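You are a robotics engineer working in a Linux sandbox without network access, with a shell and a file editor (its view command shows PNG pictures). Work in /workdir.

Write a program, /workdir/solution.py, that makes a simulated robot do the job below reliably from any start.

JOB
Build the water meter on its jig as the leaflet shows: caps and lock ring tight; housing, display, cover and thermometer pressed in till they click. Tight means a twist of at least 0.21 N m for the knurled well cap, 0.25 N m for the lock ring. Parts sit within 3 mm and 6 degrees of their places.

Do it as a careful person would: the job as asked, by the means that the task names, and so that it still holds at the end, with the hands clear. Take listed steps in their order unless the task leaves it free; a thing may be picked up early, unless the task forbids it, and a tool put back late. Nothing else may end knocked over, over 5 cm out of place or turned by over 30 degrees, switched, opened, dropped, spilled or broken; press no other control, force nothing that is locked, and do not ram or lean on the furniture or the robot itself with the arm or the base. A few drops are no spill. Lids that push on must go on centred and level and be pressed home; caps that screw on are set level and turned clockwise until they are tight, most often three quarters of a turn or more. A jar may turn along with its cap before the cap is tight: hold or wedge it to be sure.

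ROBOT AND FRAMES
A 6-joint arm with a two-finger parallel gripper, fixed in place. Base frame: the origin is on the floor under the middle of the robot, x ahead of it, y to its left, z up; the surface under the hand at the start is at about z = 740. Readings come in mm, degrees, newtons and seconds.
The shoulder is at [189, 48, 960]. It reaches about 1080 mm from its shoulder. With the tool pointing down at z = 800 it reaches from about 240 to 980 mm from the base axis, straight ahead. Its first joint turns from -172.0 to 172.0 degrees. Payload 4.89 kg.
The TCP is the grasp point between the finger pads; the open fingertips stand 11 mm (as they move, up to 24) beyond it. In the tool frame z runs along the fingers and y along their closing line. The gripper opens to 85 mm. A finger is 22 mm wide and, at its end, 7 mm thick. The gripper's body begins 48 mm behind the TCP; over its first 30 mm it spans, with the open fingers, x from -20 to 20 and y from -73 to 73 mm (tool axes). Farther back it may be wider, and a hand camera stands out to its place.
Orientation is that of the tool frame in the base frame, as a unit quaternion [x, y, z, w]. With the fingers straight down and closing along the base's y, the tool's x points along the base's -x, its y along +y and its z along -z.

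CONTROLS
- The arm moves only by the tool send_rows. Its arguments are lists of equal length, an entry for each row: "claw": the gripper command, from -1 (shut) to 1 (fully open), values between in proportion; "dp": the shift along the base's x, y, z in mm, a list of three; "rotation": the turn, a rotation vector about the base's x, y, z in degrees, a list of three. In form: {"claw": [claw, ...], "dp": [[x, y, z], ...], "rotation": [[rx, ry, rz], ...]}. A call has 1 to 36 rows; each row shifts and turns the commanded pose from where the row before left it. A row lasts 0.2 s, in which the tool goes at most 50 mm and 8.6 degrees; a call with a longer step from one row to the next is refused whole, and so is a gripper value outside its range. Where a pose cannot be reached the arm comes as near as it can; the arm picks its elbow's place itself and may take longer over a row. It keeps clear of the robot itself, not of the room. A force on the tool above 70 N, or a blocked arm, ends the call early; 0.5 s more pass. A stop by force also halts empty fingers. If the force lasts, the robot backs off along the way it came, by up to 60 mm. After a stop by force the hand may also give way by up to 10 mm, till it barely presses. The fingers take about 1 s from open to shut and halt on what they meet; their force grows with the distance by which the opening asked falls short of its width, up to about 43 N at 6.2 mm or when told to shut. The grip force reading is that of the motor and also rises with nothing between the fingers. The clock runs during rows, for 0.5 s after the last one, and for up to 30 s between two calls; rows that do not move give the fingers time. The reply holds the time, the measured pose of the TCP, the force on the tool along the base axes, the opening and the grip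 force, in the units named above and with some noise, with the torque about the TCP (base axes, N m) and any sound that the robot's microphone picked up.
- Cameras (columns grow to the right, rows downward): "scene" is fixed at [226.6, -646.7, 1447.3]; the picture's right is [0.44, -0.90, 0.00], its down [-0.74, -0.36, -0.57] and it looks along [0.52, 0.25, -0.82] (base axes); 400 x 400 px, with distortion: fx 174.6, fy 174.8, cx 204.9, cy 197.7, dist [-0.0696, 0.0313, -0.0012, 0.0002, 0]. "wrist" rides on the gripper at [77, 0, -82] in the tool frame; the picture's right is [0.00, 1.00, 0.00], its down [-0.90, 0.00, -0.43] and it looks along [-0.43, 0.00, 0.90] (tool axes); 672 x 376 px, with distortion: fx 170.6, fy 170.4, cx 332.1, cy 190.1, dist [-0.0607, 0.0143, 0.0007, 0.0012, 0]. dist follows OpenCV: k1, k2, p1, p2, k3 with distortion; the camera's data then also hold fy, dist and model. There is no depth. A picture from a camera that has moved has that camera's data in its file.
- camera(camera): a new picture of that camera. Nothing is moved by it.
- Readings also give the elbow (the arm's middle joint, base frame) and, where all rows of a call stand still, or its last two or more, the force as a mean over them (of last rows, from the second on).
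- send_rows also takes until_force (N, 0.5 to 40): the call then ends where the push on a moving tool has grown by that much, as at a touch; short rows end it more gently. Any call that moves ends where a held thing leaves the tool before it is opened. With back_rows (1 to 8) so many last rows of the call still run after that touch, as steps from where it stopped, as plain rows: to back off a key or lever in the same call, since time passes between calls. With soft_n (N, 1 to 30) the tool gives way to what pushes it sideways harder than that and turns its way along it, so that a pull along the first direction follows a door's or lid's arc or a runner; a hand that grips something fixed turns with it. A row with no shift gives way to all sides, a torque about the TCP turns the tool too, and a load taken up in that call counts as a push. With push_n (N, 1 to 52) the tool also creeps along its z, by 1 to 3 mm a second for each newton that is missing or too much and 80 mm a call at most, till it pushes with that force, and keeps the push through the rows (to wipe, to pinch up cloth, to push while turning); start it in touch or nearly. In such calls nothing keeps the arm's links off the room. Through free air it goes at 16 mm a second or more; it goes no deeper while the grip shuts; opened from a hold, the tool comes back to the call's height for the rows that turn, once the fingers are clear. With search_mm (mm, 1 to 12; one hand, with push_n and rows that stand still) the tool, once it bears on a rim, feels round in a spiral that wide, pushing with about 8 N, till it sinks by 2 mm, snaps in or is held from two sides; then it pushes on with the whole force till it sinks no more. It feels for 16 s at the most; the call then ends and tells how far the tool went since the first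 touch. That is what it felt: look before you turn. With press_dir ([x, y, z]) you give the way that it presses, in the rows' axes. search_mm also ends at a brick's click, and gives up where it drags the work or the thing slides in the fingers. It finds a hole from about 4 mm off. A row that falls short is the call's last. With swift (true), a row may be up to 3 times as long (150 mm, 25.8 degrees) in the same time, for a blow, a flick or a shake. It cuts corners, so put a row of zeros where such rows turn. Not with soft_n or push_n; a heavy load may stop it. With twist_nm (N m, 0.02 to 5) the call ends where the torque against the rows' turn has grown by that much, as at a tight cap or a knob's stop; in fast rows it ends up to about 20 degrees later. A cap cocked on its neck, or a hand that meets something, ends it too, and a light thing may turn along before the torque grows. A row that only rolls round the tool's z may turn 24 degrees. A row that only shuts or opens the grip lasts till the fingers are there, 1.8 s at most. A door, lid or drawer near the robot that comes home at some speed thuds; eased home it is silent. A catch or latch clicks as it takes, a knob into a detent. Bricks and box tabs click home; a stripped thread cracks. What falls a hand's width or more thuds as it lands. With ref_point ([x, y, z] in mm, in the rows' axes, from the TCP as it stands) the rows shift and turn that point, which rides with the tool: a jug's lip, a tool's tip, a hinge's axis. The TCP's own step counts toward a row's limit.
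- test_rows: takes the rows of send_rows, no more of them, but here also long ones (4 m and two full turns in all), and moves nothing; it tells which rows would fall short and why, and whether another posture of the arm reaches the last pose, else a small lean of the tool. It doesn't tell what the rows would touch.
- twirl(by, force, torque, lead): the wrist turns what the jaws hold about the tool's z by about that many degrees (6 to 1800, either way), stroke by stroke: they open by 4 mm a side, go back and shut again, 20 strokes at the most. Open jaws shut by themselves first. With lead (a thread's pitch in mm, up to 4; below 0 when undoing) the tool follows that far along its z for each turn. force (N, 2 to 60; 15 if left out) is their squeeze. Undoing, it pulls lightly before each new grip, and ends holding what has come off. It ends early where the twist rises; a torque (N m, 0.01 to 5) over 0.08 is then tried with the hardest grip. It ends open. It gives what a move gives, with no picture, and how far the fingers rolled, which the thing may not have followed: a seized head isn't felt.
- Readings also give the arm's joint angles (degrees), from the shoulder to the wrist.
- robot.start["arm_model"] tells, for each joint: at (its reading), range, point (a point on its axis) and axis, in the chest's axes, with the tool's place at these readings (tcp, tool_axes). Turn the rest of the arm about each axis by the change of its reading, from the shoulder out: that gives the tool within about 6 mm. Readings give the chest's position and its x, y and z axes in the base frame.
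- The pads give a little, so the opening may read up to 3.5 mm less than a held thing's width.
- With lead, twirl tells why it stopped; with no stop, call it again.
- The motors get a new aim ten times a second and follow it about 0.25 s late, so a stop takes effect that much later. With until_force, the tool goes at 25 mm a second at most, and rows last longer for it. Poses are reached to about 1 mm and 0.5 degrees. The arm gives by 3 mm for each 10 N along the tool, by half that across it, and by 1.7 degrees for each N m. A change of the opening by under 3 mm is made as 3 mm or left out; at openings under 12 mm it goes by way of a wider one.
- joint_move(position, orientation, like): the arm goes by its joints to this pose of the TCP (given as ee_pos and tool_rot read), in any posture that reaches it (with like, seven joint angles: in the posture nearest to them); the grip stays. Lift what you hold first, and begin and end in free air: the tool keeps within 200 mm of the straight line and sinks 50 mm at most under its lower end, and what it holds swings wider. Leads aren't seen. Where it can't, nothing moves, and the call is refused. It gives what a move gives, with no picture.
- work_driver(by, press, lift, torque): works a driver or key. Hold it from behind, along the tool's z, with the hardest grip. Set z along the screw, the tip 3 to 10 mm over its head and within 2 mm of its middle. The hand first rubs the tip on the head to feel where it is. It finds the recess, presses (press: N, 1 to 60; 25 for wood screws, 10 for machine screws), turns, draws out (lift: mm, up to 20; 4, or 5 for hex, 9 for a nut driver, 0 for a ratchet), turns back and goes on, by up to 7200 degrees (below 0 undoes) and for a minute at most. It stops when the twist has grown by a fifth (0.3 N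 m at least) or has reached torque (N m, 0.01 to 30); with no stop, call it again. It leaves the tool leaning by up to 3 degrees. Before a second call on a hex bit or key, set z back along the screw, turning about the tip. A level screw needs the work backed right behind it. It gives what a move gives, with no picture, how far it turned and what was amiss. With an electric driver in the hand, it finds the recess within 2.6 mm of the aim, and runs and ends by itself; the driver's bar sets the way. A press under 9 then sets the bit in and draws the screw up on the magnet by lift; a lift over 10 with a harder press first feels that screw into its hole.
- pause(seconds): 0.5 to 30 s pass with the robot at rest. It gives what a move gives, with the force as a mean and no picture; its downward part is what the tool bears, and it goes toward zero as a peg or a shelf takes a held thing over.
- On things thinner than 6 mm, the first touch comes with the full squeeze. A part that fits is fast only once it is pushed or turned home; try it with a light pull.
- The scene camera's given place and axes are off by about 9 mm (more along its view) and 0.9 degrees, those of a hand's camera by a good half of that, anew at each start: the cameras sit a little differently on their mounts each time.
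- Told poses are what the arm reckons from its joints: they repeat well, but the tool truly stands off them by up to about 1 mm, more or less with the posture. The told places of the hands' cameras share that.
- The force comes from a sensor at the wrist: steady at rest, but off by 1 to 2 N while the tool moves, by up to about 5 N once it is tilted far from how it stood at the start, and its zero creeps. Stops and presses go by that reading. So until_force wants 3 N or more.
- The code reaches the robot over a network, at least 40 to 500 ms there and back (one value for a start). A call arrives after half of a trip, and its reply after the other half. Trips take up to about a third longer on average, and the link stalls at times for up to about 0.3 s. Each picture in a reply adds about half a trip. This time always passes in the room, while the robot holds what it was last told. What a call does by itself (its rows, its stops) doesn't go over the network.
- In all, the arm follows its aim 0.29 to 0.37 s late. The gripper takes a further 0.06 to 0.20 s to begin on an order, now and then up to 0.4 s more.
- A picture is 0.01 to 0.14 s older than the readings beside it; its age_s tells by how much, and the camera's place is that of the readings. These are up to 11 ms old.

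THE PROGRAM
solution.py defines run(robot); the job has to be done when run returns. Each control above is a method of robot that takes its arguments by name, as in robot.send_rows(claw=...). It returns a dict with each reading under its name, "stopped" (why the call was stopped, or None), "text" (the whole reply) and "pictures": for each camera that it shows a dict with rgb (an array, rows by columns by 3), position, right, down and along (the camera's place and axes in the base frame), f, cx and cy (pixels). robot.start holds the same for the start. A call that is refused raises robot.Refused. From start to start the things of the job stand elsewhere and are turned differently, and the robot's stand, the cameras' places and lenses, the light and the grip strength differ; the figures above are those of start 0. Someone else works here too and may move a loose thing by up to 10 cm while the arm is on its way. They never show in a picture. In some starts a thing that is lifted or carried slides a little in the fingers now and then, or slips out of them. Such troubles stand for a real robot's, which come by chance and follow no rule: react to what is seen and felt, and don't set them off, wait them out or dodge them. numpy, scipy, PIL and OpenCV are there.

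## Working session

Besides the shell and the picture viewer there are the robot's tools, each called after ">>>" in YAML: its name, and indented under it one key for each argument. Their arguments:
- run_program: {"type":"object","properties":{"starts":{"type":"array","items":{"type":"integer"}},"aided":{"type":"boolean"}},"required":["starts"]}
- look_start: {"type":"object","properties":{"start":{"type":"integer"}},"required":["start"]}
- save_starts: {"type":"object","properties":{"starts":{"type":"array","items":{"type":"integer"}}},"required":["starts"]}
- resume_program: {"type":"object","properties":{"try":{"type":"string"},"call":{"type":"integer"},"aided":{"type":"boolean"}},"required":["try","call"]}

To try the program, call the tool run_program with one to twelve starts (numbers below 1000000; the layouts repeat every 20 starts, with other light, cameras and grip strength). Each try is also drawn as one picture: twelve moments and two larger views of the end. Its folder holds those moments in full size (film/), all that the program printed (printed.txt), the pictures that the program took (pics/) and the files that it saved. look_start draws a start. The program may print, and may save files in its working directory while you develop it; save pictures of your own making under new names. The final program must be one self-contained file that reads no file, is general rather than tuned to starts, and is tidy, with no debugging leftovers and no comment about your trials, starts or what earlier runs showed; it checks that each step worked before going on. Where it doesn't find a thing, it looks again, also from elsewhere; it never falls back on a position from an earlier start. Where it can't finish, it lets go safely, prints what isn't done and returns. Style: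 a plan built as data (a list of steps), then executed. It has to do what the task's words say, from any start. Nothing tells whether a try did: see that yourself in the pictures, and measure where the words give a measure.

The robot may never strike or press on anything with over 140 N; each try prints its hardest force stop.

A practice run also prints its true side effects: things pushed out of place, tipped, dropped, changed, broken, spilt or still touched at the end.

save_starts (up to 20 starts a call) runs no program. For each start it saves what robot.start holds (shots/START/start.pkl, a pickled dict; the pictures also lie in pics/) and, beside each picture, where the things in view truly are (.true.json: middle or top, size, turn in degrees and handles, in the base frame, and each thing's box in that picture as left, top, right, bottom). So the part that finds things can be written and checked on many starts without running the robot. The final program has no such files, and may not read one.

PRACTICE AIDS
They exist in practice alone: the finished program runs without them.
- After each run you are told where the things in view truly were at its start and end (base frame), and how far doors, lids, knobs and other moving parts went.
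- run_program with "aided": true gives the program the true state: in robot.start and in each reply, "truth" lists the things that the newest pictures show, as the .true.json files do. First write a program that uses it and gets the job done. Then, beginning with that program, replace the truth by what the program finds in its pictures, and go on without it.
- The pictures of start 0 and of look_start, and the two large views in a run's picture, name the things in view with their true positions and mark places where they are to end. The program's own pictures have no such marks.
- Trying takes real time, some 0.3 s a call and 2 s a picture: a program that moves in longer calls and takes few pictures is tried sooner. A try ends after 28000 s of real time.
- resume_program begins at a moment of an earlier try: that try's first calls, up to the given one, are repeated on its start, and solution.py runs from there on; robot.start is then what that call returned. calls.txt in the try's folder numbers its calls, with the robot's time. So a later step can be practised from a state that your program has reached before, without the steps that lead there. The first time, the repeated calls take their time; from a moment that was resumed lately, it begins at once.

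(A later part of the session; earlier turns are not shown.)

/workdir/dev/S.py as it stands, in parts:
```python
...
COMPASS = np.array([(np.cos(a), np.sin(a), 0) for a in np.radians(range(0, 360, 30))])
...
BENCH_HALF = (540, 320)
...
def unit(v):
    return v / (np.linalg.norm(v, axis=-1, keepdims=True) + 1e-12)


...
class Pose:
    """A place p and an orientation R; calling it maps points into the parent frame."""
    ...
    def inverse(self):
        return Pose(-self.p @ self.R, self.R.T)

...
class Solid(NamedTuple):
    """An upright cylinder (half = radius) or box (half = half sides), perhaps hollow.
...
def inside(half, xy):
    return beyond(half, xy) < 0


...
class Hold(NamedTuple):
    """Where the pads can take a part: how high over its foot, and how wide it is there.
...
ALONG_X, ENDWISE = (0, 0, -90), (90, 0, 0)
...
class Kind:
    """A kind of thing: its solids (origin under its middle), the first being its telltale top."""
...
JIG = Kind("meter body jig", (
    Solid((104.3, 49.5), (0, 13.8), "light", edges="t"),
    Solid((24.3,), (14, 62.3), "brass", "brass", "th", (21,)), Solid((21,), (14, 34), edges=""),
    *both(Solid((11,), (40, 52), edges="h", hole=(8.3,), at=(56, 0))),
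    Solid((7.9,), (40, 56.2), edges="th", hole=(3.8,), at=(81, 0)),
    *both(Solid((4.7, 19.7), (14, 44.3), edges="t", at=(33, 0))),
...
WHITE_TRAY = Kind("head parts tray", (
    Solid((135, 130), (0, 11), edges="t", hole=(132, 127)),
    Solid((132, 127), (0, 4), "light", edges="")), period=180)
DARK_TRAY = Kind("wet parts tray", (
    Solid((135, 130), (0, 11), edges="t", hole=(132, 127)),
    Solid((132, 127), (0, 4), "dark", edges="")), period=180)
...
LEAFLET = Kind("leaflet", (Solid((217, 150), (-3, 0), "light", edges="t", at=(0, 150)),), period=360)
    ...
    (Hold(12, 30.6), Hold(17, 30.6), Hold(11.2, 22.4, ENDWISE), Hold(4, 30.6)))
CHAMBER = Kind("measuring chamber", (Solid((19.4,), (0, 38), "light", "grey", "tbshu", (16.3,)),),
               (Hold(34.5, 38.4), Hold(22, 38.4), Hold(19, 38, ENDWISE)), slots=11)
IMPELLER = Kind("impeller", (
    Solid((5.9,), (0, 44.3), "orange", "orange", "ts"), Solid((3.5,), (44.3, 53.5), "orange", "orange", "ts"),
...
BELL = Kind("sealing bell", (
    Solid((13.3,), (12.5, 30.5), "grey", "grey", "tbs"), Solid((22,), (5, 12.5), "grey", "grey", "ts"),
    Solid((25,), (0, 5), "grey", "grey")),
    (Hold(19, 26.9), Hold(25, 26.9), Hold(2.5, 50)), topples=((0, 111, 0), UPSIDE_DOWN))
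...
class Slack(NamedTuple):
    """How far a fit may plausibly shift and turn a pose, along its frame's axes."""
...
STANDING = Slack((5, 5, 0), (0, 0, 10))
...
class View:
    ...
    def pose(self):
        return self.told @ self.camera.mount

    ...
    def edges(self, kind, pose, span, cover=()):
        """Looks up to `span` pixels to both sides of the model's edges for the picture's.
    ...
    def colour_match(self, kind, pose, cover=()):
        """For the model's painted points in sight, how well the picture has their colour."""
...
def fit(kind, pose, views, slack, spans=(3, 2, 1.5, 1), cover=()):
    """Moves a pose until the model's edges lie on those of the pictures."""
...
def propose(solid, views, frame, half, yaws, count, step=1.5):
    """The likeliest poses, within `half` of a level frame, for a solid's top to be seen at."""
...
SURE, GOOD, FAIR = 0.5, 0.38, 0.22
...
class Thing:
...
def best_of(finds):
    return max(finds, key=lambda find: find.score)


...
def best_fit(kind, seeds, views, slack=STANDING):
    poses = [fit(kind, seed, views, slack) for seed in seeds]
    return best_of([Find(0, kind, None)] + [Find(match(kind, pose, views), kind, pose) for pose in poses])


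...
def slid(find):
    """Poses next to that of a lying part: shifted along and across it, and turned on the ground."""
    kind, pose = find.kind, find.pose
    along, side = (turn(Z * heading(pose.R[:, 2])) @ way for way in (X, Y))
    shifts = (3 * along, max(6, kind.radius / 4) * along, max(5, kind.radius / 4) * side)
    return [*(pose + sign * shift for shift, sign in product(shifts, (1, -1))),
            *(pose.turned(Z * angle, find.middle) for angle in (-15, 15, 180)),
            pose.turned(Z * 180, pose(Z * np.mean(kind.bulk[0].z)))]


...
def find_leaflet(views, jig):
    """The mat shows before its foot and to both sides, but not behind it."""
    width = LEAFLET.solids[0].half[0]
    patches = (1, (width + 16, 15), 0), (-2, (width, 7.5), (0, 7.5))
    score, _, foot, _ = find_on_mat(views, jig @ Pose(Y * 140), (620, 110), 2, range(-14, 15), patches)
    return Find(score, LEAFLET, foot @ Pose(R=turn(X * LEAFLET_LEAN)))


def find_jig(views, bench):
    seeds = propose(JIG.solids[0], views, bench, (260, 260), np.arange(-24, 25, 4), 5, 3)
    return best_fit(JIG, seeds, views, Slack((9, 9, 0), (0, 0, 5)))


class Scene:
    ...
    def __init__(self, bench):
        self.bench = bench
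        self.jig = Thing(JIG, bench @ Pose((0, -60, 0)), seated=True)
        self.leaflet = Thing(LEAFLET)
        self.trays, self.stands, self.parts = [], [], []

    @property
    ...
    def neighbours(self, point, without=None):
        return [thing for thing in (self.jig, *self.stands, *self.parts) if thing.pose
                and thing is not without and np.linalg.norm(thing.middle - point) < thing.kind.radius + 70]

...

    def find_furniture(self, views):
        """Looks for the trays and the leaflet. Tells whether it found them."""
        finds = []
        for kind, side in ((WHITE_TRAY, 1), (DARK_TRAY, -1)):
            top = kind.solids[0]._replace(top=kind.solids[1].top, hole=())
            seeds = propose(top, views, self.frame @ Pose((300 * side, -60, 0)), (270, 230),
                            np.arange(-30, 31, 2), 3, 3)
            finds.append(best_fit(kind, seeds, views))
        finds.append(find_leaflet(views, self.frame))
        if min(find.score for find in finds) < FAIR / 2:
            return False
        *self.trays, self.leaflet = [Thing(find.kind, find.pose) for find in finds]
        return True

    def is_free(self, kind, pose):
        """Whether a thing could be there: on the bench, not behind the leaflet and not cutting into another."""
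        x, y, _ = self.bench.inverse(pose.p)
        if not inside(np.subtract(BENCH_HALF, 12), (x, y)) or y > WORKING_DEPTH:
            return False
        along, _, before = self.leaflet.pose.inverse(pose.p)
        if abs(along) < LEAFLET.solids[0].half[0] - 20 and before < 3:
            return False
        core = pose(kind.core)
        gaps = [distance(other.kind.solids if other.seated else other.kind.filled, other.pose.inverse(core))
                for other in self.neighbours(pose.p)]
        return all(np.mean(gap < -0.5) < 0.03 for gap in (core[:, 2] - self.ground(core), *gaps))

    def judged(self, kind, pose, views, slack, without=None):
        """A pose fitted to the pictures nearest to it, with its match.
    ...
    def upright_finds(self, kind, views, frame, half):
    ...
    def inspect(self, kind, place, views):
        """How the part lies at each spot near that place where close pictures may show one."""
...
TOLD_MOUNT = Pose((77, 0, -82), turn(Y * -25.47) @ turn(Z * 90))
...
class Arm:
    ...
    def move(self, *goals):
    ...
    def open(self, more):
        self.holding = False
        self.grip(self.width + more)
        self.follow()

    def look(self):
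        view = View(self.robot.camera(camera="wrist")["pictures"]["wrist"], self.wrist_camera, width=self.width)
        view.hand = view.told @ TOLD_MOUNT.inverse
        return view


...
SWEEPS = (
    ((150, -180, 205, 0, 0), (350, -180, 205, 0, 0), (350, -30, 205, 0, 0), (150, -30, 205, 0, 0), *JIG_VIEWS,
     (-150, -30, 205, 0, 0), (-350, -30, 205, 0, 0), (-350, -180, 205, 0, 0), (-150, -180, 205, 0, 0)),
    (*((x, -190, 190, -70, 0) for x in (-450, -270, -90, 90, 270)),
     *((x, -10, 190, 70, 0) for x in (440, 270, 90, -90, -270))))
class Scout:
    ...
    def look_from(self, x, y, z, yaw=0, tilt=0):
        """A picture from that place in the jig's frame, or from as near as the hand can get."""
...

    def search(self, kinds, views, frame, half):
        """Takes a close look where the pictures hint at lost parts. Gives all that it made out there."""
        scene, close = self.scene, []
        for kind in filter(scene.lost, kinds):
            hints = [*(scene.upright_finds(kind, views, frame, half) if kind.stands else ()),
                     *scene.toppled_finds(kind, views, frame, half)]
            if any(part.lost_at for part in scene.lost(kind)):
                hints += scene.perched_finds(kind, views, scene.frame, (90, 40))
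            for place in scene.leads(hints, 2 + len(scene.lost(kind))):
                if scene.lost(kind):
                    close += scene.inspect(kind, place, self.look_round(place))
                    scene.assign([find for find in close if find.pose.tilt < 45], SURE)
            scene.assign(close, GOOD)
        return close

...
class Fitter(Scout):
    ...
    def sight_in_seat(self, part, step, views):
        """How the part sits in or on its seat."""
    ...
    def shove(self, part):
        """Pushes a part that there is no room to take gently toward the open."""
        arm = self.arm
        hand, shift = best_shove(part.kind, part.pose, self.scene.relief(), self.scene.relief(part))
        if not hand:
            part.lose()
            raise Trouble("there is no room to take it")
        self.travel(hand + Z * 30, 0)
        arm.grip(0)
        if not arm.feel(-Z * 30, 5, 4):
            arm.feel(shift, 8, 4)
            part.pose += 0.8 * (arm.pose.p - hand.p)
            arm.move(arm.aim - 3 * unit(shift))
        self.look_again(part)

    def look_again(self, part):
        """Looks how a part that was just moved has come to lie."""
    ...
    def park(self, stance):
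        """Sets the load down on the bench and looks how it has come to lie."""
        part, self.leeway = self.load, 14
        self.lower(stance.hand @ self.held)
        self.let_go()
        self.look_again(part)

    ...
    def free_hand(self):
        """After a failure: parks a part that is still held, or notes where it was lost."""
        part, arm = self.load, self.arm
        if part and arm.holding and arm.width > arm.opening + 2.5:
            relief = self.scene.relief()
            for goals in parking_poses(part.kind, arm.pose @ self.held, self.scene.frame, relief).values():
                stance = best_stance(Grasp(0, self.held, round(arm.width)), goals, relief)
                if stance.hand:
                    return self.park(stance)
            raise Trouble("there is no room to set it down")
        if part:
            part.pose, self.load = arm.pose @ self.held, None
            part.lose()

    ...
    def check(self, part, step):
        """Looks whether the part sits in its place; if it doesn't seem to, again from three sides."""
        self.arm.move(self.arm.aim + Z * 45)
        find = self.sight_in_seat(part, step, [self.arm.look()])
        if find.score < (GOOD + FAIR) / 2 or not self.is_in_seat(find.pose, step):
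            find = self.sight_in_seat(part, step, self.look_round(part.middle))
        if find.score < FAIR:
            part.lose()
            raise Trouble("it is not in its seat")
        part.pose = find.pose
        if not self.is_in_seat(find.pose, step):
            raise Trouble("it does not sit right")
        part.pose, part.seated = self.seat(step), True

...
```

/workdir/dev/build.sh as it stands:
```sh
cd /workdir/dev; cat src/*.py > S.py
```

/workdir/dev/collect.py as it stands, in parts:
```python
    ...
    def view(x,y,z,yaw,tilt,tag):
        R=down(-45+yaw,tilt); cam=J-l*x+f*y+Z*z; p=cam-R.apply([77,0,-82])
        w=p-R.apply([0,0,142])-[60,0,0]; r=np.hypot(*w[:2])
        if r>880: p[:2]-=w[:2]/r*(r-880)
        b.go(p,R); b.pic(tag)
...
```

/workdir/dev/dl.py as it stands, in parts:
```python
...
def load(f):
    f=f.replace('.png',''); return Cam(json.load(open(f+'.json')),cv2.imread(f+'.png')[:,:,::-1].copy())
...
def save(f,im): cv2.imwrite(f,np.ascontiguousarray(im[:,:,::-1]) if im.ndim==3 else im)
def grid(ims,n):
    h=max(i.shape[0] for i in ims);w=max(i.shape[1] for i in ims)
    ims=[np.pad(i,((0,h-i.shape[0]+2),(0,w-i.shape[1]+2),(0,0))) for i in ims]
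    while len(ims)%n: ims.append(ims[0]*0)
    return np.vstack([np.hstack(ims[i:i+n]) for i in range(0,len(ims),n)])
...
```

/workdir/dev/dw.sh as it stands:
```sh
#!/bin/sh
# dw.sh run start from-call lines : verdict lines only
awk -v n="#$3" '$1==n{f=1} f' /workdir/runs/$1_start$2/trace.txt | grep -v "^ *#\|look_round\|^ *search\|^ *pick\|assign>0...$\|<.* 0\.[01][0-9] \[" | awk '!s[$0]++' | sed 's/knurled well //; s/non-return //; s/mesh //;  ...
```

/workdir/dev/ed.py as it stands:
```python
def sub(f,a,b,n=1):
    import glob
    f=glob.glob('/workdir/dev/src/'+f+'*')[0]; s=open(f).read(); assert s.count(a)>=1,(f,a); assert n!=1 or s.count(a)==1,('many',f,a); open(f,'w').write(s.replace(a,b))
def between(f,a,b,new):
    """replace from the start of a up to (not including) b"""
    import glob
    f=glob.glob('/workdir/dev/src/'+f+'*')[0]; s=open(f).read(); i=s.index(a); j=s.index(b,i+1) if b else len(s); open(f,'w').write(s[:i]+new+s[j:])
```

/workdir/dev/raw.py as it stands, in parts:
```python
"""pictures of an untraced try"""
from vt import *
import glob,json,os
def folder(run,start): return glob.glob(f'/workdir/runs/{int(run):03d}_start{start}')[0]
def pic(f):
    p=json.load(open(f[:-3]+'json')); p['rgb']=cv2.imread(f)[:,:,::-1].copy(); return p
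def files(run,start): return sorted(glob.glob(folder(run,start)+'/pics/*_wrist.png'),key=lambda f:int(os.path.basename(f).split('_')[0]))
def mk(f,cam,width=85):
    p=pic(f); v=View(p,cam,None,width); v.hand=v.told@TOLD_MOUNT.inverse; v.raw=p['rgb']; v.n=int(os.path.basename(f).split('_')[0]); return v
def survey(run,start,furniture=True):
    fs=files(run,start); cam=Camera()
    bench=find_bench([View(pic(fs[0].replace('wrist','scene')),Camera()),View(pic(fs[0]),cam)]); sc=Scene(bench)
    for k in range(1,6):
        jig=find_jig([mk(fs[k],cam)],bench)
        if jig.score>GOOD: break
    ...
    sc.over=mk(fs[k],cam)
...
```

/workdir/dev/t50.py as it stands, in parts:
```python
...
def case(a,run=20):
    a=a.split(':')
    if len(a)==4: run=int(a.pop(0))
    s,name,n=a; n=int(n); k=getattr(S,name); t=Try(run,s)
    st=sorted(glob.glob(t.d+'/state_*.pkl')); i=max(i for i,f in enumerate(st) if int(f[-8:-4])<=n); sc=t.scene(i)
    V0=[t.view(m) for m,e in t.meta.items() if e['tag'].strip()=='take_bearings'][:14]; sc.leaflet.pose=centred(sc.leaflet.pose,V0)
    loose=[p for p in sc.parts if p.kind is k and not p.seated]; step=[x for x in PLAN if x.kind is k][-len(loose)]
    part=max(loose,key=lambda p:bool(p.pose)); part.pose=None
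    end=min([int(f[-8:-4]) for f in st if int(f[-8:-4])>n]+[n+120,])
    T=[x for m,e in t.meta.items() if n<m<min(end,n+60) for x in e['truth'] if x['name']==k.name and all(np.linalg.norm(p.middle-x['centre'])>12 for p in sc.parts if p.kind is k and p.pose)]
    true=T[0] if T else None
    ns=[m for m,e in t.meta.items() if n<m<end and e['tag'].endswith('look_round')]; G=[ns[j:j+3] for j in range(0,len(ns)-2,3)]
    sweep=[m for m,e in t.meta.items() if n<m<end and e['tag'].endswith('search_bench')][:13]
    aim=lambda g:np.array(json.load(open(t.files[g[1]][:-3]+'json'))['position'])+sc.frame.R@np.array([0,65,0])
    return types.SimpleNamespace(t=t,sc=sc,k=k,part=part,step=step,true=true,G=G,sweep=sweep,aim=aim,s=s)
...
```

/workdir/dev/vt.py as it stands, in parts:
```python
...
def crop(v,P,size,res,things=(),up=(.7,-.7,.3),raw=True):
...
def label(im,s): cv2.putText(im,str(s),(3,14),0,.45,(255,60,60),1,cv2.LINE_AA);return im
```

```bash
cd /workdir/dev; python3 - <<'E'
import pickle,numpy as np
m=pickle.load(open('../runs/021_start166/meta.pkl','rb')); last={}; seen={}
for e in m['meta']:
    for t in e['truth']:
        if t['name'] in('head housing','meter circuit board','head cover','shield ring') and e['n']<600:
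            if (t['centre'],t['yaw'])!=last.get(t['name']): last[t['name']]=(t['centre'],t['yaw']); print(seen.get(t['name']),'->',e['n'],e['tag'],t['name'],last[t['name']])
            seen[t['name']]=e['n']
E
grep -E "#5[0-6][0-9] " ../runs/021_start166/trace.txt | cut -c1-150 | tail -22
```

```text
None -> 3  take_bearings shield ring ([504.0, -351.0, 750.0], 45.0)
None -> 3  take_bearings meter circuit board ([299.0, -421.0, 759.0], -133.0)
None -> 3  take_bearings head housing ([448.0, -421.0, 763.0], -8.0)
None -> 8  take_bearings head cover ([391.0, -505.0, 764.0], -133.0)
359 -> 366 magnet look_round head housing ([448.0, -421.0, 763.0], -7.0)
475 -> 484 magnet look_round shield ring ([520.0, -370.0, 750.0], 41.0)
475 -> 484 magnet look_round meter circuit board ([311.0, -425.0, 759.0], -137.0)
475 -> 484 magnet look_round head housing ([459.0, -436.0, 763.0], -12.0)
475 -> 484 magnet look_round head cover ([397.0, -515.0, 764.0], -137.0)
573 -> 583 ring check shield ring ([633.0, -230.0, 826.0], -37.0)
573 -> 583 ring check head housing ([459.0, -436.0, 763.0], -11.0)
  #548 t1432.5 3r [-1.4  0.9 89. ] F [-0.1 -0.6  0.6] Tz 0.02 w 68.1 q 135 
  #549 t1440.5 35r [-1.4 -0.8 88.8] F [ 0.3 -0.9  0.7] Tz 0.02 w 68.1 q -135 
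  #550 t1442.5 3r [-1.2 -0.9 88.9] F [ 0.3 -0.4  1.9] Tz -0.02 w 58.5 q -135 
  #551 t1450.7 36r twist_nm=0.325 [-0.9  1.4 88.2] F [-0.1  8.   1.2] Tz 0.05 w 58.5 q -24 
  #552 t1453.4 36r twist_nm=0.325 [-0.7  1.5 88.1] F [ 0.1  0.1 -0.1] Tz -0.06 w 58.5 q -12 STOP row 8: the torque grew by the amount asked; the com
   #553 t1454.9 3r [-0.7  1.5 88.1] F [0.8 0.2 0.2] Tz 0.36 w 58.5 q -11 
   #554 t1456.5 3r [-0.7  1.5 88. ] F [ 0.5 -0.5  0.4] Tz 0.45 w 58.5 q -10 
   #555 t1458.1 3r [-0.7  1.6 88. ] F [ 0.  -1.4  0.4] Tz 0.54 w 58.5 q -9 
   #556 t1459.7 3r [-0.6  1.5 88. ] F [ 0.3 -0.7  0.3] Tz 0.52 w 58.5 q -7 
  #557 t1461.7 3r [-0.7  1.4 88. ] F [ 0.5 -0.6  0.3] Tz 0.04 w 68.1 q -6 
  #558 t1463.3 3r [ -0.6   1.7 133.6] F [ 0.4 -1.1  0.2] Tz 0.01 w 68.1 q -6 
  #559 pic TRUE [0.1 0.1][54. 78.] y2 t0
  #560 t1468.4 15r [176.7  -5.7  84.3] F [ 1.  -0.6  0.6] Tz 0.04 w 44.1 q 83 
  #561 t1469.8 2r [176.7  -5.4  56. ] F [ 0.4 -1.1  0.7] Tz 0.01 w 44.1 q 83 
  #562 pic TRUE [178.3  19.9][ 4. 16.] y176 t0
  #563 t1471.7 2r [176.7  -5.4  85.8] F [ 0.8 -0.7  0.1] Tz 0.01 w 44.1 q 83 
  #564 t1474.3 8r [216.1  10.2  87.3] F [0.4 1.7 0.3] Tz 0.01 w 85.2 q 68 
  #565 pic TRUE [178.3  19.9][ 4. 16.] y176 t0
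  #566 t1478.8 15r [176.3  37.7  78.2] F [-0.2  0.7  0.6] Tz 0.01 w 85.2 q -7 
  #567 pic TRUE [178.3  19.9][ 4. 16.] y176 t0
  #568 t1483.2 15r [136.7   9.8  77.4] F [ 0.1 -1.7  1.2] Tz 0.16 w 85.2 q -85 
  #569 pic TRUE [178.3  19.9][ 4. 16.] y176 t0
```

```bash
cd /workdir/dev; python3 - <<'E'
from ed import *
sub('d','''        self.jig = Thing(JIG, bench @ Pose((0, -60, 0)), seated=True)
        self.leaflet = Thing(LEAFLET)
        self.trays, self.stands, self.parts = [], [], []
''','''        self.jig = Thing(JIG, bench @ Pose((0, -60, 0)), seated=True)
        self.trays, self.leaflet = [Thing(WHITE_TRAY), Thing(DARK_TRAY)], Thing(LEAFLET)
        self.stands, self.parts = [], []
''')
between('d','    def find_furniture(','    def is_free(','''    def shift(self, base, pose):
        """Gives the jig or a tray a new pose, and takes along what stands on it."""
        for thing in (*self.stands, *self.parts):
            if thing.pose and inside(base.kind.solids[0].half, base.pose.inverse(thing.pose.p)[:2]):
                thing.pose = pose @ base.pose.inverse @ thing.pose
        base.pose = pose

    def sight_jig(self, views):
        cover = [(part.kind.solids, part.pose) for part in self.neighbours(self.jig.middle, self.jig)]
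        return fit(JIG, self.jig.pose, views, Slack((4, 4, 0), (0, 0, 2)), (7, 5, 3, 2, 1.5, 1), cover)

    def find_furniture(self, views):
        """Looks for the trays and the leaflet. Tells whether it found them."""
        finds = [find_tray(tray.kind, views, self.frame @ Pose((x, -60, 0))) for tray, x in zip(self.trays, (300, -300))]
        leaflet = find_leaflet(views, self.frame)
        if min(find.score for find in (*finds, leaflet)) < FAIR / 2:
            return False
        self.leaflet.pose = leaflet.pose
        for tray, find in zip(self.trays, finds):
            self.shift(tray, find.pose)
        return True

''')
sub('d','''def find_jig(views, bench):''','''def find_tray(kind, views, frame):
    top = kind.solids[0]._replace(top=kind.solids[1].top, hole=())
    return best_fit(kind, propose(top, views, frame, (270, 230), np.arange(-30, 31, 2), 3, 3), views)


def find_jig(views, bench):''')
sub('d','''        finds = [find_tray(tray.kind, views, self.frame @ Pose((x, -60, 0))) for tray, x in zip(self.trays, (300, -300))]
''','''        finds = [find_tray(tray.kind, views, self.frame @ Pose((300 * side, -60, 0)))
                 for tray, side in zip(self.trays, (1, -1))]
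''')
sub('g','''    def search(self, kinds, views, frame, half):''','''    def look_over(self):
        """Measures anew where the jig and the trays stand, for a push can shift them."""
        scene, views = self.scene, [self.look_from(*place) for place in SWEEPS[0]]
        scene.shift(scene.jig, scene.sight_jig(views))
        scene.find_furniture(views)

    def search(self, kinds, views, frame, half):''')
sub('g','''            arm.move(arm.aim - 3 * unit(shift))
        self.look_again(part)''','''            arm.move(arm.aim - 3 * unit(shift))
        self.look_over()
        self.look_again(part)''')
sub('g','''                    return self.park(stance)
''','''                    self.park(stance)
                    return self.look_over()
''')
sub('g','''        find = self.sight_in_seat(part, step, [self.arm.look()])
        if find.score < (GOOD''','''        views = [self.arm.look()]
        if np.linalg.norm(self.scene.sight_jig(views).p - self.scene.jig.pose.p) > 1:
            self.look_over()
        find = self.sight_in_seat(part, step, views)
        if find.score < (GOOD''')
E
sh build.sh; cat > t66.py <<'E'
from raw import *
ims=[]
for start,P in ((300,(900,-139,759)),(301,(739,40,759)),(307,(707,34,759))):
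    sc,cam,views,fs=survey(22,start); P=np.array(P,float)
    fin=best_of(sc.upright_finds(BELL,views,sc.bench,BENCH_HALF)); print(start,'survey',round(fin.score,2),fin.middle)
    for f in fs[15:]:
        j=json.load(open(f[:-3]+'json')); h=Pose(j['position'],Rotation.from_matrix(np.array([j['right'],j['down'],j['along']]).T).as_matrix())@TOLD_MOUNT.inverse
        if np.linalg.norm((h.p-P)[:2])<25:
            v=mk(f,cam,41); part=Thing(BELL,fin.pose); g=sc.judged(BELL,fin.pose,[v],STANDING,part); print('  ',v.n,h.p,round(g.score,2),g.middle)
            ims.append(label(crop(v,P,200,200/300,[(BELL,g.pose)],up=Z),f'{start} {v.n}'))
dl.save('a.png',dl.grid(ims,4))
E
python3 t66.py
```

```text
300 survey 0.71 [ 899.56 -139.7   759.25]
   242 [ 899.37 -140.12  814.68] 0.06 [ 899.77 -140.61  759.25]
301 survey 0.66 [738.52  40.17 759.25]
   261 [738.9   40.6  814.42] 0.02 [737.78  38.77 759.25]
307 survey 0.63 [707.7   35.69 759.25]
   259 [708.32  35.62 815.24] 0.03 [707.32  37.04 759.25]
```

View /workdir/dev/a.png

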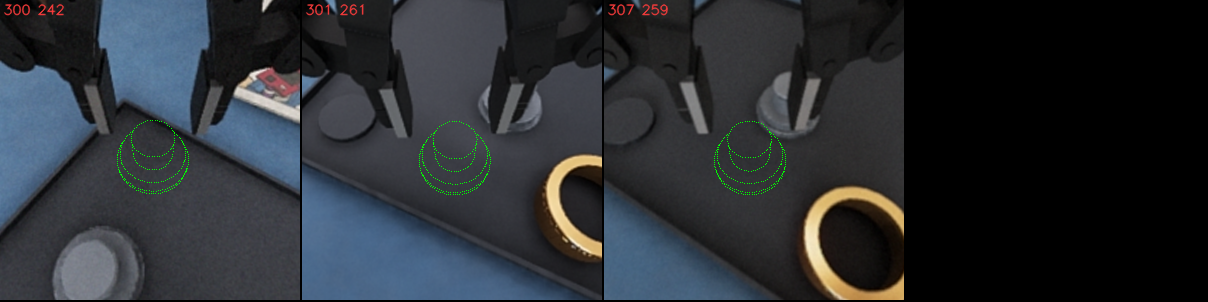

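```bash
cd /workdir/dev; sed -i 's/sc.leaflet.pose=centred(sc.leaflet.pose,V0)/sc.leaflet.pose=find_leaflet(V0,sc.frame).pose/' t50.py; for a in "162 314" "163 489" "164 445" "168 565" "170 299"; do echo "--- $a"; sh dw.sh 021 $a 16; done
```

```text
--- 162 314
 !! it slipped out of the fingers
 <measuring chamber 0.25 [-164. -85.2 29.7] y95 t92.6>
 <measuring chamber 0.26 [-47.2 169. 22.4] y40 t96.9>
 <measuring chamber 0.23 [-162.5 -83.8 23.4] y8 t90.0>
 assign>0.22 chamber:0.25
 <measuring chamber 0.26 [-47.2 169. 22.4] y40 t96.9>
 <measuring chamber 0.23 [-162.5 -83.8 23.4] y8 t90.0>
 plan -> c11.2 g4.2 w38.4 [lean48 yaw-3 +14]->[lean45 yaw-0 +14] False standing
 !! it is not where it was
 <measuring chamber 0.23 [-165.4 -85.2 23.4] y24 t90.0>
 <measuring chamber 0.22 [-165. -85.2 23.1] y-22 t87.1>
 <measuring chamber 0.24 [-211.9 150.1 19.4] y11 t90.0>
 <measuring chamber 0.24 [-165.4 -85.3 23.4] y7 t90.0>
 <measuring chamber 0.21 [-242.2 190.7 21.3] y76 t92.1>
 <measuring chamber 0.21 [-164.7 -85. 23.4] y27 t90.0>
 assign>0.22 chamber:0.24
--- 163 489
 !! it slipped out of the fingers
 !! the lithium cell could not be fitted
== lithium cell real 4593 cpu 204 rss 343
 plan -> c0.0 g0.0 w14.3 [lean0 yaw-30 +14]->[lean0 yaw0 +14] False seat
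 hover <lithium cell 0.56 [ 214.7 -140.7 4. ] y0 t0.0> moved [-0.3 0.1 -0. ]
 insert
 lower
 assign>0.38 cell:0.46
 <lithium cell 0.46 [124. -88.1 7.1] y-168 t90.0>
 plan -> c5.0 g4.5 w14.3 [lean0 yaw-62 +14]->[lean0 yaw-70 +14] False lying
 hover <lithium cell 0.53 [123.9 -88.3 7.2] y-152 t90.4> moved [-0. 0.3 0.1]
 park
 height -1.3
 assign>0.22 cell:0.50
 <lithium cell 0.50 [ -11.8 -144.8 7.2] y-167 t90.0>
 plan -> c11.1 g3.8 w14.3 [lean60 yaw-69 +14]->[lean30 yaw-15 +14] False standing
--- 164 445
 !! it slipped out of the fingers
 assign>0.38 magnet:0.58
 <drive magnet 0.58 [ 41.7 -27.4 13.8] y0 t0.0>
 plan -> None None None
 shove
 assign>0.22 magnet:0.55
 <drive magnet 0.55 [ 26.8 -30.6 13.8] y-0 t0.0>
 assign>0.22 magnet:0.54
 <drive magnet 0.54 [ 26.7 -30.6 13.8] y-0 t0.0>
 <drive magnet 0.54 [ 26.8 -30.6 13.8] y-0 t0.0>
 <drive magnet 0.54 [ 26.7 -30.5 13.8] y-0 t0.0>
 assign>0.22 magnet:0.53
 <drive magnet 0.53 [ 26.8 -30.5 13.8] y-0 t0.0>
 <drive magnet 0.53 [ 26.6 -30.7 13.8] y-0 t0.0>
 assign>0.22 magnet:0.50
 <drive magnet 0.50 [ 26.6 -30.6 13.8] y-0 t0.0>
--- 168 565
 !! it slipped out of the fingers
 <meter circuit board 0.31 [ 93.9 -91.4 9.4] y76 t0.1>
 <meter circuit board 0.30 [ 93.9 -91.6 9.1] y76 t0.6>
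 <meter circuit board 0.30 [ 94. -91.6 9. ] y76 t0.7>
 <meter circuit board 0.25 [ 94.2 -91.6 9. ] y76 t0.8>
 assign>0.22 board:0.31
 <meter circuit board 0.30 [ 93.9 -91.6 9.1] y76 t0.6>
 <meter circuit board 0.30 [ 94. -91.6 9. ] y76 t0.7>
 plan -> c0.7 g0.0 w16.8 [lean0 yaw-14 +14]->[lean0 yaw90 +14] False seat
 hover <meter circuit board 0.27 [ 94. -92.3 9.4] y76 t0.1> moved [-0.7 0.5 -0. ]
 !! the fingers did not close on it
 <meter circuit board 0.30 [ 94.1 -91.6 9.2] y76 t0.8>
 <meter circuit board 0.31 [ 93.9 -91.6 9.2] y76 t0.5>
 <meter circuit board 0.30 [ 94.1 -91.5 9.2] y76 t0.5>
 <meter circuit board 0.30 [ 94. -91.4 9.3] y76 t0.5>
 <meter circuit board 0.25 [ 94.2 -91.6 9.3] y76 t0.4>
--- 170 299
 !! it slipped out of the fingers
 assign>0.38 seal:0.58
 <bowl seal 0.58 [-414.8 -128. 7.7] y1 t19.0>
 plan -> c1.3 g0.8 w49.6 [lean4 yaw86 +14]->[lean15 yaw-0 +14] True standing
 hover <bowl seal 0.59 [-414.3 -128.2 7.3] y2 t18.9> moved [-0.5 -0.2 -0.4]
 !! the fingers did not close on it
 assign>0.38 seal:0.59
 <bowl seal 0.59 [-413.4 -108.9 7.4] y1 t18.0>
 plan -> c3.6 g0.8 w49.6 [lean13 yaw41 +14]->[lean15 yaw-0 +14] True standing
 hover <bowl seal 0.57 [-413.3 -108.7 6.9] y1 t17.5> moved [ 0.1 -0.2 -0.5]
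 assign>0.38 seal:0.60
 <bowl seal 0.60 [-411.9 -106.2 8.2] y1 t19.3>
 plan -> c3.7 g0.8 w49.6 [lean4 yaw-96 +10]->[lean15 yaw-0 +14] True standing
 hover <bowl seal 0.65 [-411.6 -106.2 7.3] y4 t18.4> moved [-0.2 -0.2 -0.9]
 assign>0.38 seal:0.64
 <bowl seal 0.64 [-410.7 -90. 7.6] y1 t17.3>
```

```bash
cd /workdir/dev; cat t47.py; for a in "175 614" "176 64" "179 136" "179 448"; do echo "--- $a"; sh dw.sh 021 $a 14; done
```

```text
"""t47.py run start:KIND:n ... : the closest picture (at or after call n) of where the part truly is"""
from rv import *
ims=[]; run=sys.argv[1]
for a in sys.argv[2:]:
    s,name,n=a.split(':'); k=getattr(S,name); t=Try(run,s); best=[]
    for m,e in t.meta.items():
        if not int(n)<=m<int(n)+70: continue
        X_=[x for x in e['truth'] if x['name']==k.name and not (k is CAP and x['foot_top_z'][0]>780)]
        X_=sorted(X_,key=lambda x:-x['tilt'])[:1]
        for x in X_:
            d=json.load(open(t.files[m][:-3]+'json')); r=np.array(x['centre'])-d['position']
            best.append((np.linalg.norm(r)/max(.1,unit(r)@d['along'])**3,m,x))
    best.sort(key=lambda b:b[0]); _,m,x=best[0]
    ims.append(label(crop(t.view(m),x['centre'],190,190/300,[],up=Z),f'{s} #{m} t{x["tilt"]}'))
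dl.save('a.png',dl.grid(ims,4))
--- 175 614
 !! it slipped out of the fingers
 assign>0.38 cell:0.64
 <lithium cell 0.64 [ 39.8 -27.9 13.8] y15 t0.0>
 plan -> None None None
 shove
 !! there is no room to take it
 assign>0.38 cell:0.69
 <lithium cell 0.69 [ 39.9 -28.1 13.8] y0 t0.0>
 assign>0.38 cell:0.70
 <lithium cell 0.70 [ 39.9 -28. 13.8] y-0 t0.0>
 assign>0.38 cell:0.73
 <lithium cell 0.73 [ 39.9 -28. 13.8] y0 t0.0>
 <lithium cell 0.70 [ 40. -27.9 13.8] y0 t0.0>
 <lithium cell 0.70 [ 40. -27.9 13.8] y0 t0.0>
--- 176 64
 !! it slipped out of the fingers
 !! the cartridge could not be fitted
== cap real 2118 cpu 240 rss 345
 plan -> c0.2 g0.0 w30.6 [lean0 yaw30 +14]->[lean0 yaw45 +14] False seat
 hover <cap 0.54 [-387.8 -55.2 4. ] y0 t0.0> moved [-0.2 -0.4 0. ]
 insert
 lower
 height 5.2
 screw
 tighten -> True
 check
 sight_in_seat -> <cap 0.46 [-56. -1. 46.3] y0 t0.7>
== cap real 2515 cpu 241 rss 345
 plan -> c0.4 g0.0 w30.6 [lean0 yaw30 +14]->[lean0 yaw-75 +14] False seat
--- 179 136
 !! it slipped out of the fingers
 <cap 0.22 [-2.1 -6.9 50.1] y1 t9.5>
 <cap 0.21 [-35.6 -18.7 83. ] y-0 t174.9>
 <cap 0.22 [-5.4 -4.2 48.7] y-0 t7.1>
 <cap 0.20 [-215.4 -19.3 29.9] y-0 t170.9>
 <cap 0.22 [138.5 186.6 18.4] y1 t90.1>
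 <cap 0.21 [-206.9 -13.9 17.4] y145 t77.3>
 assign>0.22 cap:0.22
 <cap 0.22 [-5.4 -4.2 48.7] y-0 t7.1>
 <cap 0.22 [138.5 186.6 18.4] y1 t90.1>
 plan -> c2.5 g2.0 w30.6 [lean9 yaw-41 +14]->[lean0 yaw45 +14] True seat
 !! it is not where it was
 <cap 0.20 [-0.5 3.1 43.1] y-0 t11.6>
 <cap 0.22 [-5.1 -4. 48.6] y0 t9.7>
--- 179 448
 !! it slipped out of the fingers
 <measuring chamber 0.22 [-266.1 -79.4 23.4] y80 t90.0>
 <measuring chamber 0.20 [-266.5 -79.9 23.4] y72 t90.0>
 <measuring chamber 0.22 [-266.1 -79.4 23.4] y80 t90.0>
 <measuring chamber 0.20 [-266.5 -79.9 23.4] y72 t90.0>
 <measuring chamber 0.21 [-265.9 -79. 23.4] y71 t90.0>
 <measuring chamber 0.22 [-266.2 -79.6 23.4] y74 t90.0>
 <measuring chamber 0.22 [-266.2 -79.6 23.4] y74 t90.0>
 <measuring chamber 0.21 [-265.9 -79. 23.4] y71 t90.0>
 !! the measuring chamber could not be fitted
stand_clear
```

```bash
cd /workdir/dev; python3 t47.py 21 162:CHAMBER:314 164:MAGNET:445 168:BOARD:565 170:SEAL:299 175:CELL:614 176:CARTRIDGE:64 179:CAP:136 179:CHAMBER:448; grep -A3 -E "#4(8[6-9]|9[0-9]) " ../runs/021_start163/trace.txt | cut -c1-150 | head -16; cat ../runs/021_start163/printed.txt
```

```text
  #486 t1074.2 4r until_force=5 [194.4 -53.2  42.9] F [-0.4 -0.2  0.2] Tz 0.0 w 28.6 q 4 
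  #487 t1075.9 3r [194.4 -53.2  43. ] F [-0.6 -0.3  0.5] Tz 0.0 w 14.3 q 4 
 insert
  lower
   #488 t1077.1 3r [193.9 -53.2  99.9] F [-1.1  0.2 -0.3] Tz -0.01 w 14.3 q 4 
   #489 t1081.1 10r [ -0.3  27.4 170.3] F [-1.1  0.  -0.2] Tz 0.0 w 10.5 q -4 STOP row 6: the held thing left the tool (practice drop) heard: thud
   !! it slipped out of the fingers
 look_round
  #490 t1084.5 14r [ 39.9  42.  164.1] F [-0.5  0.4  0.9] Tz 0.04 w 85.3 q 71 
  #491 pic TRUE [ 214.3 -140.2][ 4. 29.] y-95 t0
  #492 t1088.3 15r [  0.8  69.4 164.8] F [ 1.2 -2.1 -0.2] Tz 0.01 w 85.3 q -4 
  #493 pic
  #494 t1092.1 15r [-40.5  42.1 163.1] F [ 0.7 -1.5 -0.9] Tz 0.08 w 85.3 q -80 
  #495 pic
 sight_in_seat -> <lithium cell 0.02 [-0.1 26.9 80.6] y-0 t1.1>
 assign>0.38
non-return cartridge: it slipped out of the fingers
non-return cartridge: something is in the fingers' way
knurled well cap: it slipped out of the fingers
measuring chamber: it is not where it was
measuring chamber: it slipped out of the fingers
shield ring: it slipped out of the fingers
lithium cell: it slipped out of the fingers
lithium cell: the lithium cell is nowhere in sight
lithium cell: the lithium cell is nowhere in sight
FAILED lithium cell Trouble('the lithium cell could not be fitted')
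lithium cell: it slipped out of the fingers
meter circuit board: it slipped out of the fingers
```

View /workdir/dev/a.png

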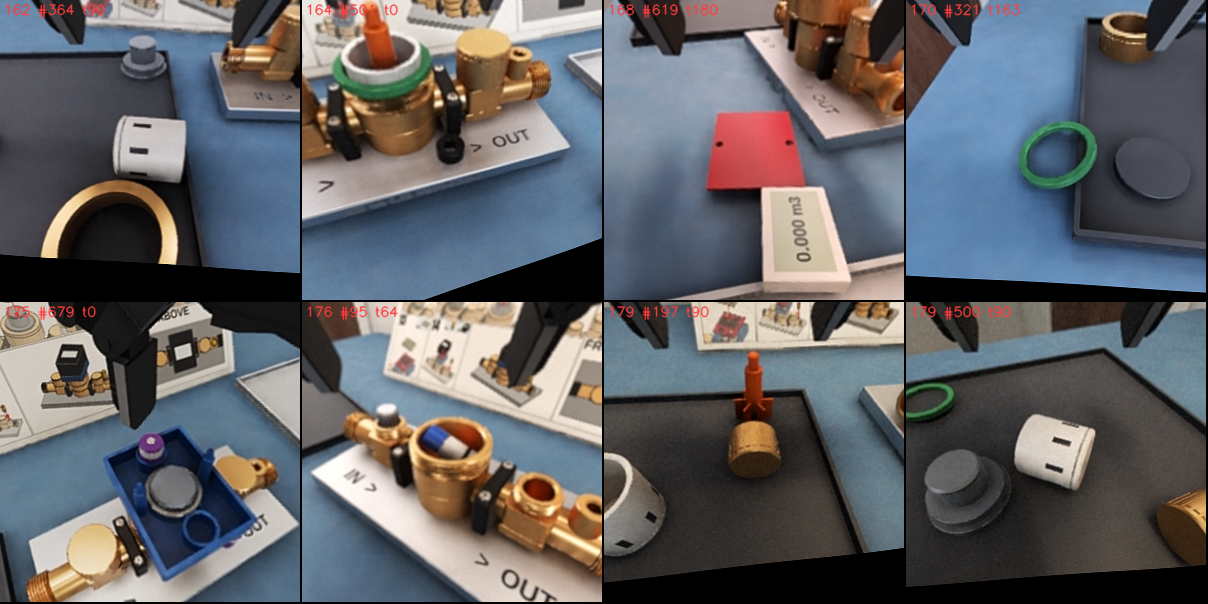

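```bash
cd /workdir/dev; cat > t67.py <<'E'
"""score split at the true place: t67.py run:start:KIND:call ..."""
from t50 import *
np.set_printoptions(precision=2)
ims=[]
for a in sys.argv[1:]:
    c=case(a); sc,k,t=c.sc,c.k,c.t; C=np.array(c.true['centre'])
    g=min(c.G,key=lambda g:np.linalg.norm((c.aim(g)-C)[:2])); V=[t.view(m) for m in g]
    F=[f for f in sc.inspect(k,C,V) if np.linalg.norm(f.middle-C)<15]
    if not F: print(a,'none'); ims+=[label(crop(v,C,90,90/300,[],up=Z),a) for v in V]; continue
    f=F[0]; cover=sc.cover(f.pose.p)
    pts,sl,off,qu=map(np.concatenate,zip(*(v.edges(k,f.pose,1.5,cover) for v in V))); col=np.concatenate([v.colour_match(k,f.pose,cover) for v in V])
    marks=qu*np.exp(-.5*(off/.7)**2)+1e-6; facing=(unit(sl)@COMPASS.T)**4; weakest=np.min((marks@facing+3*marks.mean())/(facing.sum(0)+3))
    print(a,g,f'{f.score:.2f} err',f.middle-C,'t',round(f.pose.tilt),'edges',marks.mean().round(2),'qual',qu.mean().round(2),'col',col.mean().round(2),'weak',round(1.25*weakest/marks.mean(),2),'n',round(len(off)/k.extent,1))
    ims+=[label(crop(v,C,90,90/300,[(k,f.pose)],up=Z),a) for v in V]
dl.save('a.png',dl.grid(ims,3))
E
python3 t67.py 21:162:CHAMBER:314 21:179:CHAMBER:448 21:179:CAP:136
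```

```text
21:162:CHAMBER:314 [362, 364, 366] 0.18 err [ 1.1 -2.5  0.4] t 90 edges 0.2 qual 0.36 col 0.95 weak 1.26 n 3.1
21:179:CHAMBER:448 [496, 498, 500] 0.20 err [-0.2 -0.9  0.4] t 90 edges 0.23 qual 0.36 col 1.0 weak 1.33 n 3.1
21:179:CAP:136 [244, 246, 248] 0.19 err [ 1.8 -1.6 -4.8] t 180 edges 0.22 qual 0.37 col 0.95 weak 0.99 n 4.6
```

View /workdir/dev/a.png

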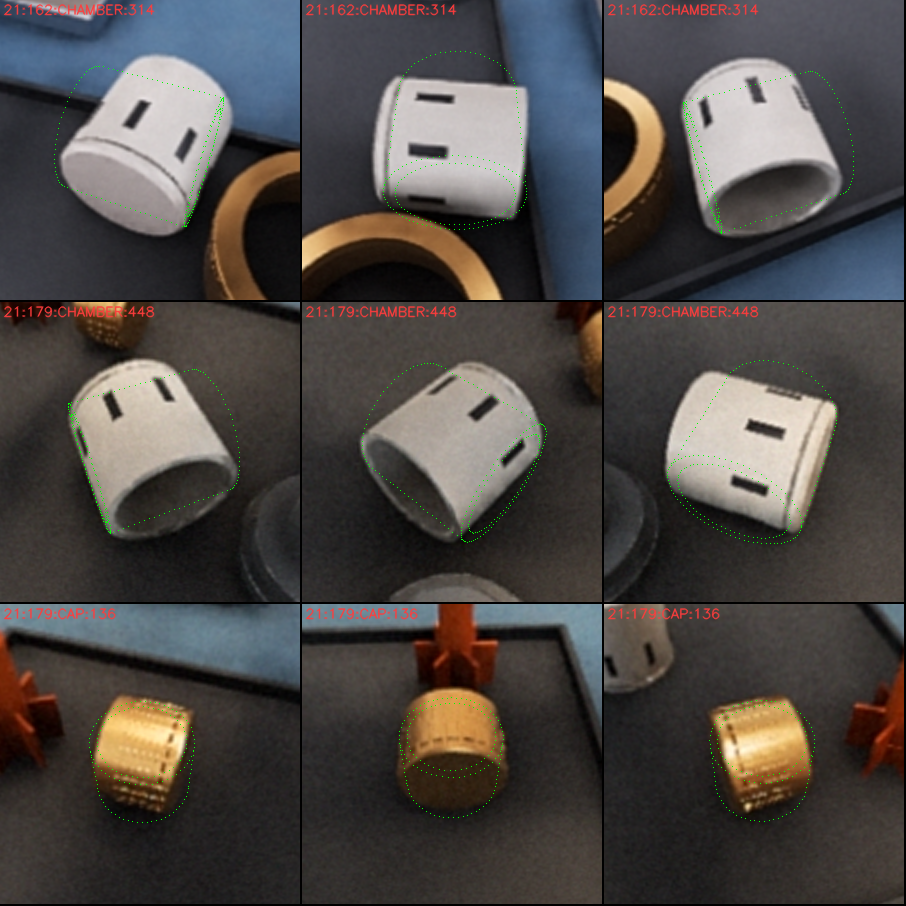

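```bash
cd /workdir/dev; cat src/a_geometry.py | sed -n '95,234p'
```

```text
    def turned(self, vector, about):
        return Pose(about + turn(vector) @ (self.p - about), turn(vector) @ self.R)


class Solid(NamedTuple):
    """An upright cylinder (half = radius) or box (half = half sides), perhaps hollow.

    Paints name the colours of its top and its side. `edges` tells which of its edges show
    well: t(op), b(ottom), s(ides), the h(ole's rim) and its rim u(nderneath).
    """
    half: tuple
    z: tuple
    top: str = ""
    side: str = ""
    edges: str = "tbsh"
    hole: tuple = ()
    at: tuple = (0, 0)


@lru_cache(maxsize=None)
def loop(half, step):
    """Points round a circle or rectangle, with their outward normals."""
    if len(half) == 1:
        a = np.linspace(0, 2 * np.pi, max(12, int(2 * np.pi * half[0] / step)), endpoint=False)
        normals = np.c_[np.cos(a), np.sin(a), 0 * a]
        return normals * half[0], normals
    points, normals = [], []
    for k, sign in product((0, 1), (-1, 1)):
        for s in spaced(-half[1 - k], half[1 - k], step):
            normals.append(sign * (X, Y)[k])
            points.append(normals[-1] * half[k] + s * (Y, X)[k])
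    return np.array(points), np.array(normals)


def spaced(low, high, step):
    count = max(1, round((high - low) / step))
    return low + (np.arange(count) + 0.5) * (high - low) / count


def beyond(half, xy):
    """How far points lie outside a circle or rectangle."""
    return np.linalg.norm(xy, axis=-1) - half[0] if len(half) == 1 else (np.abs(xy) - half).max(-1)


def inside(half, xy):
    return beyond(half, xy) < 0


def slab(start, way, low, high):
    way = np.where(np.abs(way) < 1e-9, 1e-9, way)
    a, b = (low - start) / way, (high - start) / way
    return np.minimum(a, b), np.maximum(a, b)


def passage(half, start, way):
    """Where rays enter and leave an endless upright cylinder or box."""
    if len(half) == 2:
        enter, leave = slab(start, way, -np.array(half), np.array(half))
        return enter.max(1), leave.min(1)
    a, b = (way * way).sum(1) + 1e-12, (start * way).sum(1)
    root = np.sqrt(np.maximum(b * b - a * ((start * start).sum(1) - half[0] ** 2), 0))
    return (-b - root) / a, (-b + root) / a


def hidden(solids, points, eye):
    """Which points the solids hide from the eye."""
    way = unit(eye - points)
    result = np.zeros(len(points), bool)
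    for solid in solids:
        start = points[:, :2] - solid.at
        enter, leave = passage(solid.half, start, way[:, :2])
        low, high = slab(points[:, 2], way[:, 2], *solid.z)
        enter, leave = np.maximum(np.maximum(enter, low), 0), np.minimum(leave, high)
        depth = leave - enter
        if solid.hole:
            hole_in, hole_out = passage(solid.hole, start, way[:, :2])
            depth -= np.maximum(np.minimum(leave, hole_out) - np.maximum(enter, hole_in), 0)
        result |= depth > 0.3
    return result


def outline(solids, eye, step):
    """Points on the edges that the eye sees, with the edges' directions."""
    points, ways = [], []
    for solid in solids:
        middle = np.array([*solid.at, 0])
        for key, half, z in (("t", solid.half, solid.z[1]), ("b", solid.half, solid.z[0]),
                             ("h", solid.hole, solid.z[1]), ("u", solid.hole, solid.z[0])):
            if half and key in solid.edges:
                rim, normals = loop(half, step)
                points.append(rim + middle + Z * z)
                ways.append(normals[:, (1, 0, 2)] * (-1, 1, 0))
        if "s" not in solid.edges:
            continue
        if len(solid.half) == 2:
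            feet = np.array(list(product((-1, 1), (-1, 1), (0,)))) * (*solid.half, 0)
        else:
            to_eye = (eye - middle)[:2]
            spread = np.arccos(min(1, solid.half[0] / (np.linalg.norm(to_eye) + 1e-9)))
            a = np.arctan2(to_eye[1], to_eye[0]) + np.array([-spread, spread])
            feet = np.c_[np.cos(a), np.sin(a), 0 * a] * solid.half[0]
        steep = np.linalg.norm(unit(eye - middle)[:2])
        if steep > 0.2:
            for z in spaced(*solid.z, step / steep):
                points.append(feet + middle + Z * z)
                ways.append(np.tile(Z, (len(feet), 1)))
    points, ways = np.vstack(points), np.vstack(ways)
    seen = ~hidden(solids, points, eye)
    return points[seen], ways[seen]


@lru_cache(maxsize=None)
def skin(solids, step):
    """Points on the tops, sides and painted undersides of solids, with their normals and paints."""
    points, normals, paints = [], [], []
    for solid in solids:
        middle = np.array([*solid.at, 0])
        rim, outward = loop(solid.half, step)
        for z in spaced(*solid.z, step):
            points.append(rim + middle + Z * z)
            normals.append(outward)
            paints += [solid.side] * len(rim)
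        faces = [(solid.z[1], Z, solid.top)] + [(solid.z[0], -Z, solid.side)] * bool(solid.side)
        for inset, (z, normal, paint) in product(spaced(0, min(solid.half) - min(solid.hole or (0,)), step), faces):
            ring = loop(tuple(h - inset for h in solid.half), step)[0]
            points.append(ring + middle + Z * z)
            normals.append(np.tile(normal, (len(ring), 1)))
            paints += [paint] * len(ring)
    return np.vstack(points), np.vstack(normals), np.array(paints)


def distance(solids, points):
    """About how far each point lies outside the solids (negative within)."""
    result = np.full(points.shape[:-1], np.inf)
    for solid in solids:
        xy = points[..., :2] - solid.at
        sideways = np.maximum(beyond(solid.half, xy), -beyond(solid.hole, xy) if solid.hole else -np.inf)
        upward = np.maximum(solid.z[0] - points[..., 2], points[..., 2] - solid.z[1])
        result = np.minimum(result, np.maximum(sideways, upward))
    return result
```

```bash
cd /workdir/dev; python3 - <<'E'
from ed import *
sub('b','''CHAMBER = Kind("measuring chamber", (Solid((19.4,), (0, 38), "light", "grey", "tbshu", (16.3,)),),
               (Hold(34.5, 38.4), Hold(22, 38.4), Hold(19, 38, ENDWISE)), slots=11)''','''CHAMBER = Kind("measuring chamber", (
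    Solid((19.4,), (0, 38), "light", "grey", "tbsh", (16.3,)), Solid((16.4,), (0, 4), edges="")),
    (Hold(34.5, 38.4), Hold(22, 38.4), Hold(19, 38, ENDWISE)), slots=11)''')
sub('d','for angle in (-15, 15, 180)),','for angle in (-45, -15, 15, 45, -90, 90, 180)),')
E
sh build.sh; python3 t67.py 21:162:CHAMBER:314 21:179:CHAMBER:448 21:179:CAP:136
```

```text
21:162:CHAMBER:314 [362, 364, 366] 0.56 err [ 0.2 -0.9  0.4] t 90 edges 0.64 qual 0.86 col 0.97 weak 1.13 n 2.4
21:179:CHAMBER:448 [496, 498, 500] 0.62 err [ 0.5 -0.5  0.4] t 90 edges 0.58 qual 0.85 col 0.93 weak 1.06 n 2.9
21:179:CAP:136 [244, 246, 248] 0.39 err [ 0.3 -1.2 -0.9] t 90 edges 0.43 qual 0.59 col 1.0 weak 1.05 n 3.3
```

```bash
cd /workdir/dev; grep -A7 "^ shove" ../runs/021_start164/trace.txt | grep -E "until|shove" | cut -c1-150 | head -12; grep -A7 "^ shove" ../runs/021_start175/trace.txt | grep -E "until|shove|!!" | cut -c1-150 | head -5;  grep -A7 "^ shove" ../runs/021_start1{61,62,63,68,70,71,73,76,79}/trace.txt | grep -E "until" | cut -c9-170 | head -20
```

```text
 shove
  #455 t1050.9 8r until_force=5 [ 51.7 -34.   42.5] F [1.1 0.3 1. ] Tz -0.03 w 0.0 q 74 
  #456 t1053.6 10r until_force=8 [ 24.1 -62.2  42.8] F [1.4 0.  0.9] Tz -0.07 w 0.0 q 77 
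 shove
  #468 t1096.9 8r until_force=5 [ 52.5 -40.6  42.3] F [ 0.5 -1.   1.5] Tz 0.11 w 0.0 q 11 
  #469 t1099.7 10r until_force=8 [ 24.1 -69.   42.6] F [ 0.6 -1.2  1.4] Tz 0.1 w 0.0 q 13 
 shove
  #481 t1151.0 8r until_force=5 [ 52.7 -40.9  42.7] F [ 0.5 -0.6  2. ] Tz 0.08 w 0.0 q 11 
  #482 t1153.7 10r until_force=8 [ 24.2 -69.3  43. ] F [ 0.6 -0.8  1.4] Tz 0.08 w 0.0 q 13 
 shove
  #494 t1207.6 8r until_force=5 [ 53.8 -40.8  43.2] F [ 0.7 -0.7  1.9] Tz 0.09 w 0.0 q 11 
  #495 t1210.4 10r until_force=8 [ 24.8 -69.2  42.8] F [ 0.3 -0.8  1.9] Tz 0.09 w 0.0 q 13 
 shove
  !! there is no room to take it
 shove
  !! there is no room to take it
 shove
021_start170/trace.txt-  #232 t566.0 8r until_force=5 [-116.5 -173.5   28.2] F [-0.7 -1.3  3.1] Tz 0.08 w 0.0 q -76 
021_start170/trace.txt-  #233 t568.8 10r until_force=8 [-105.7 -135.3   28.1] F [-1.7 -0.1  4.9] Tz 0.07 w 0.0 q -78 
```

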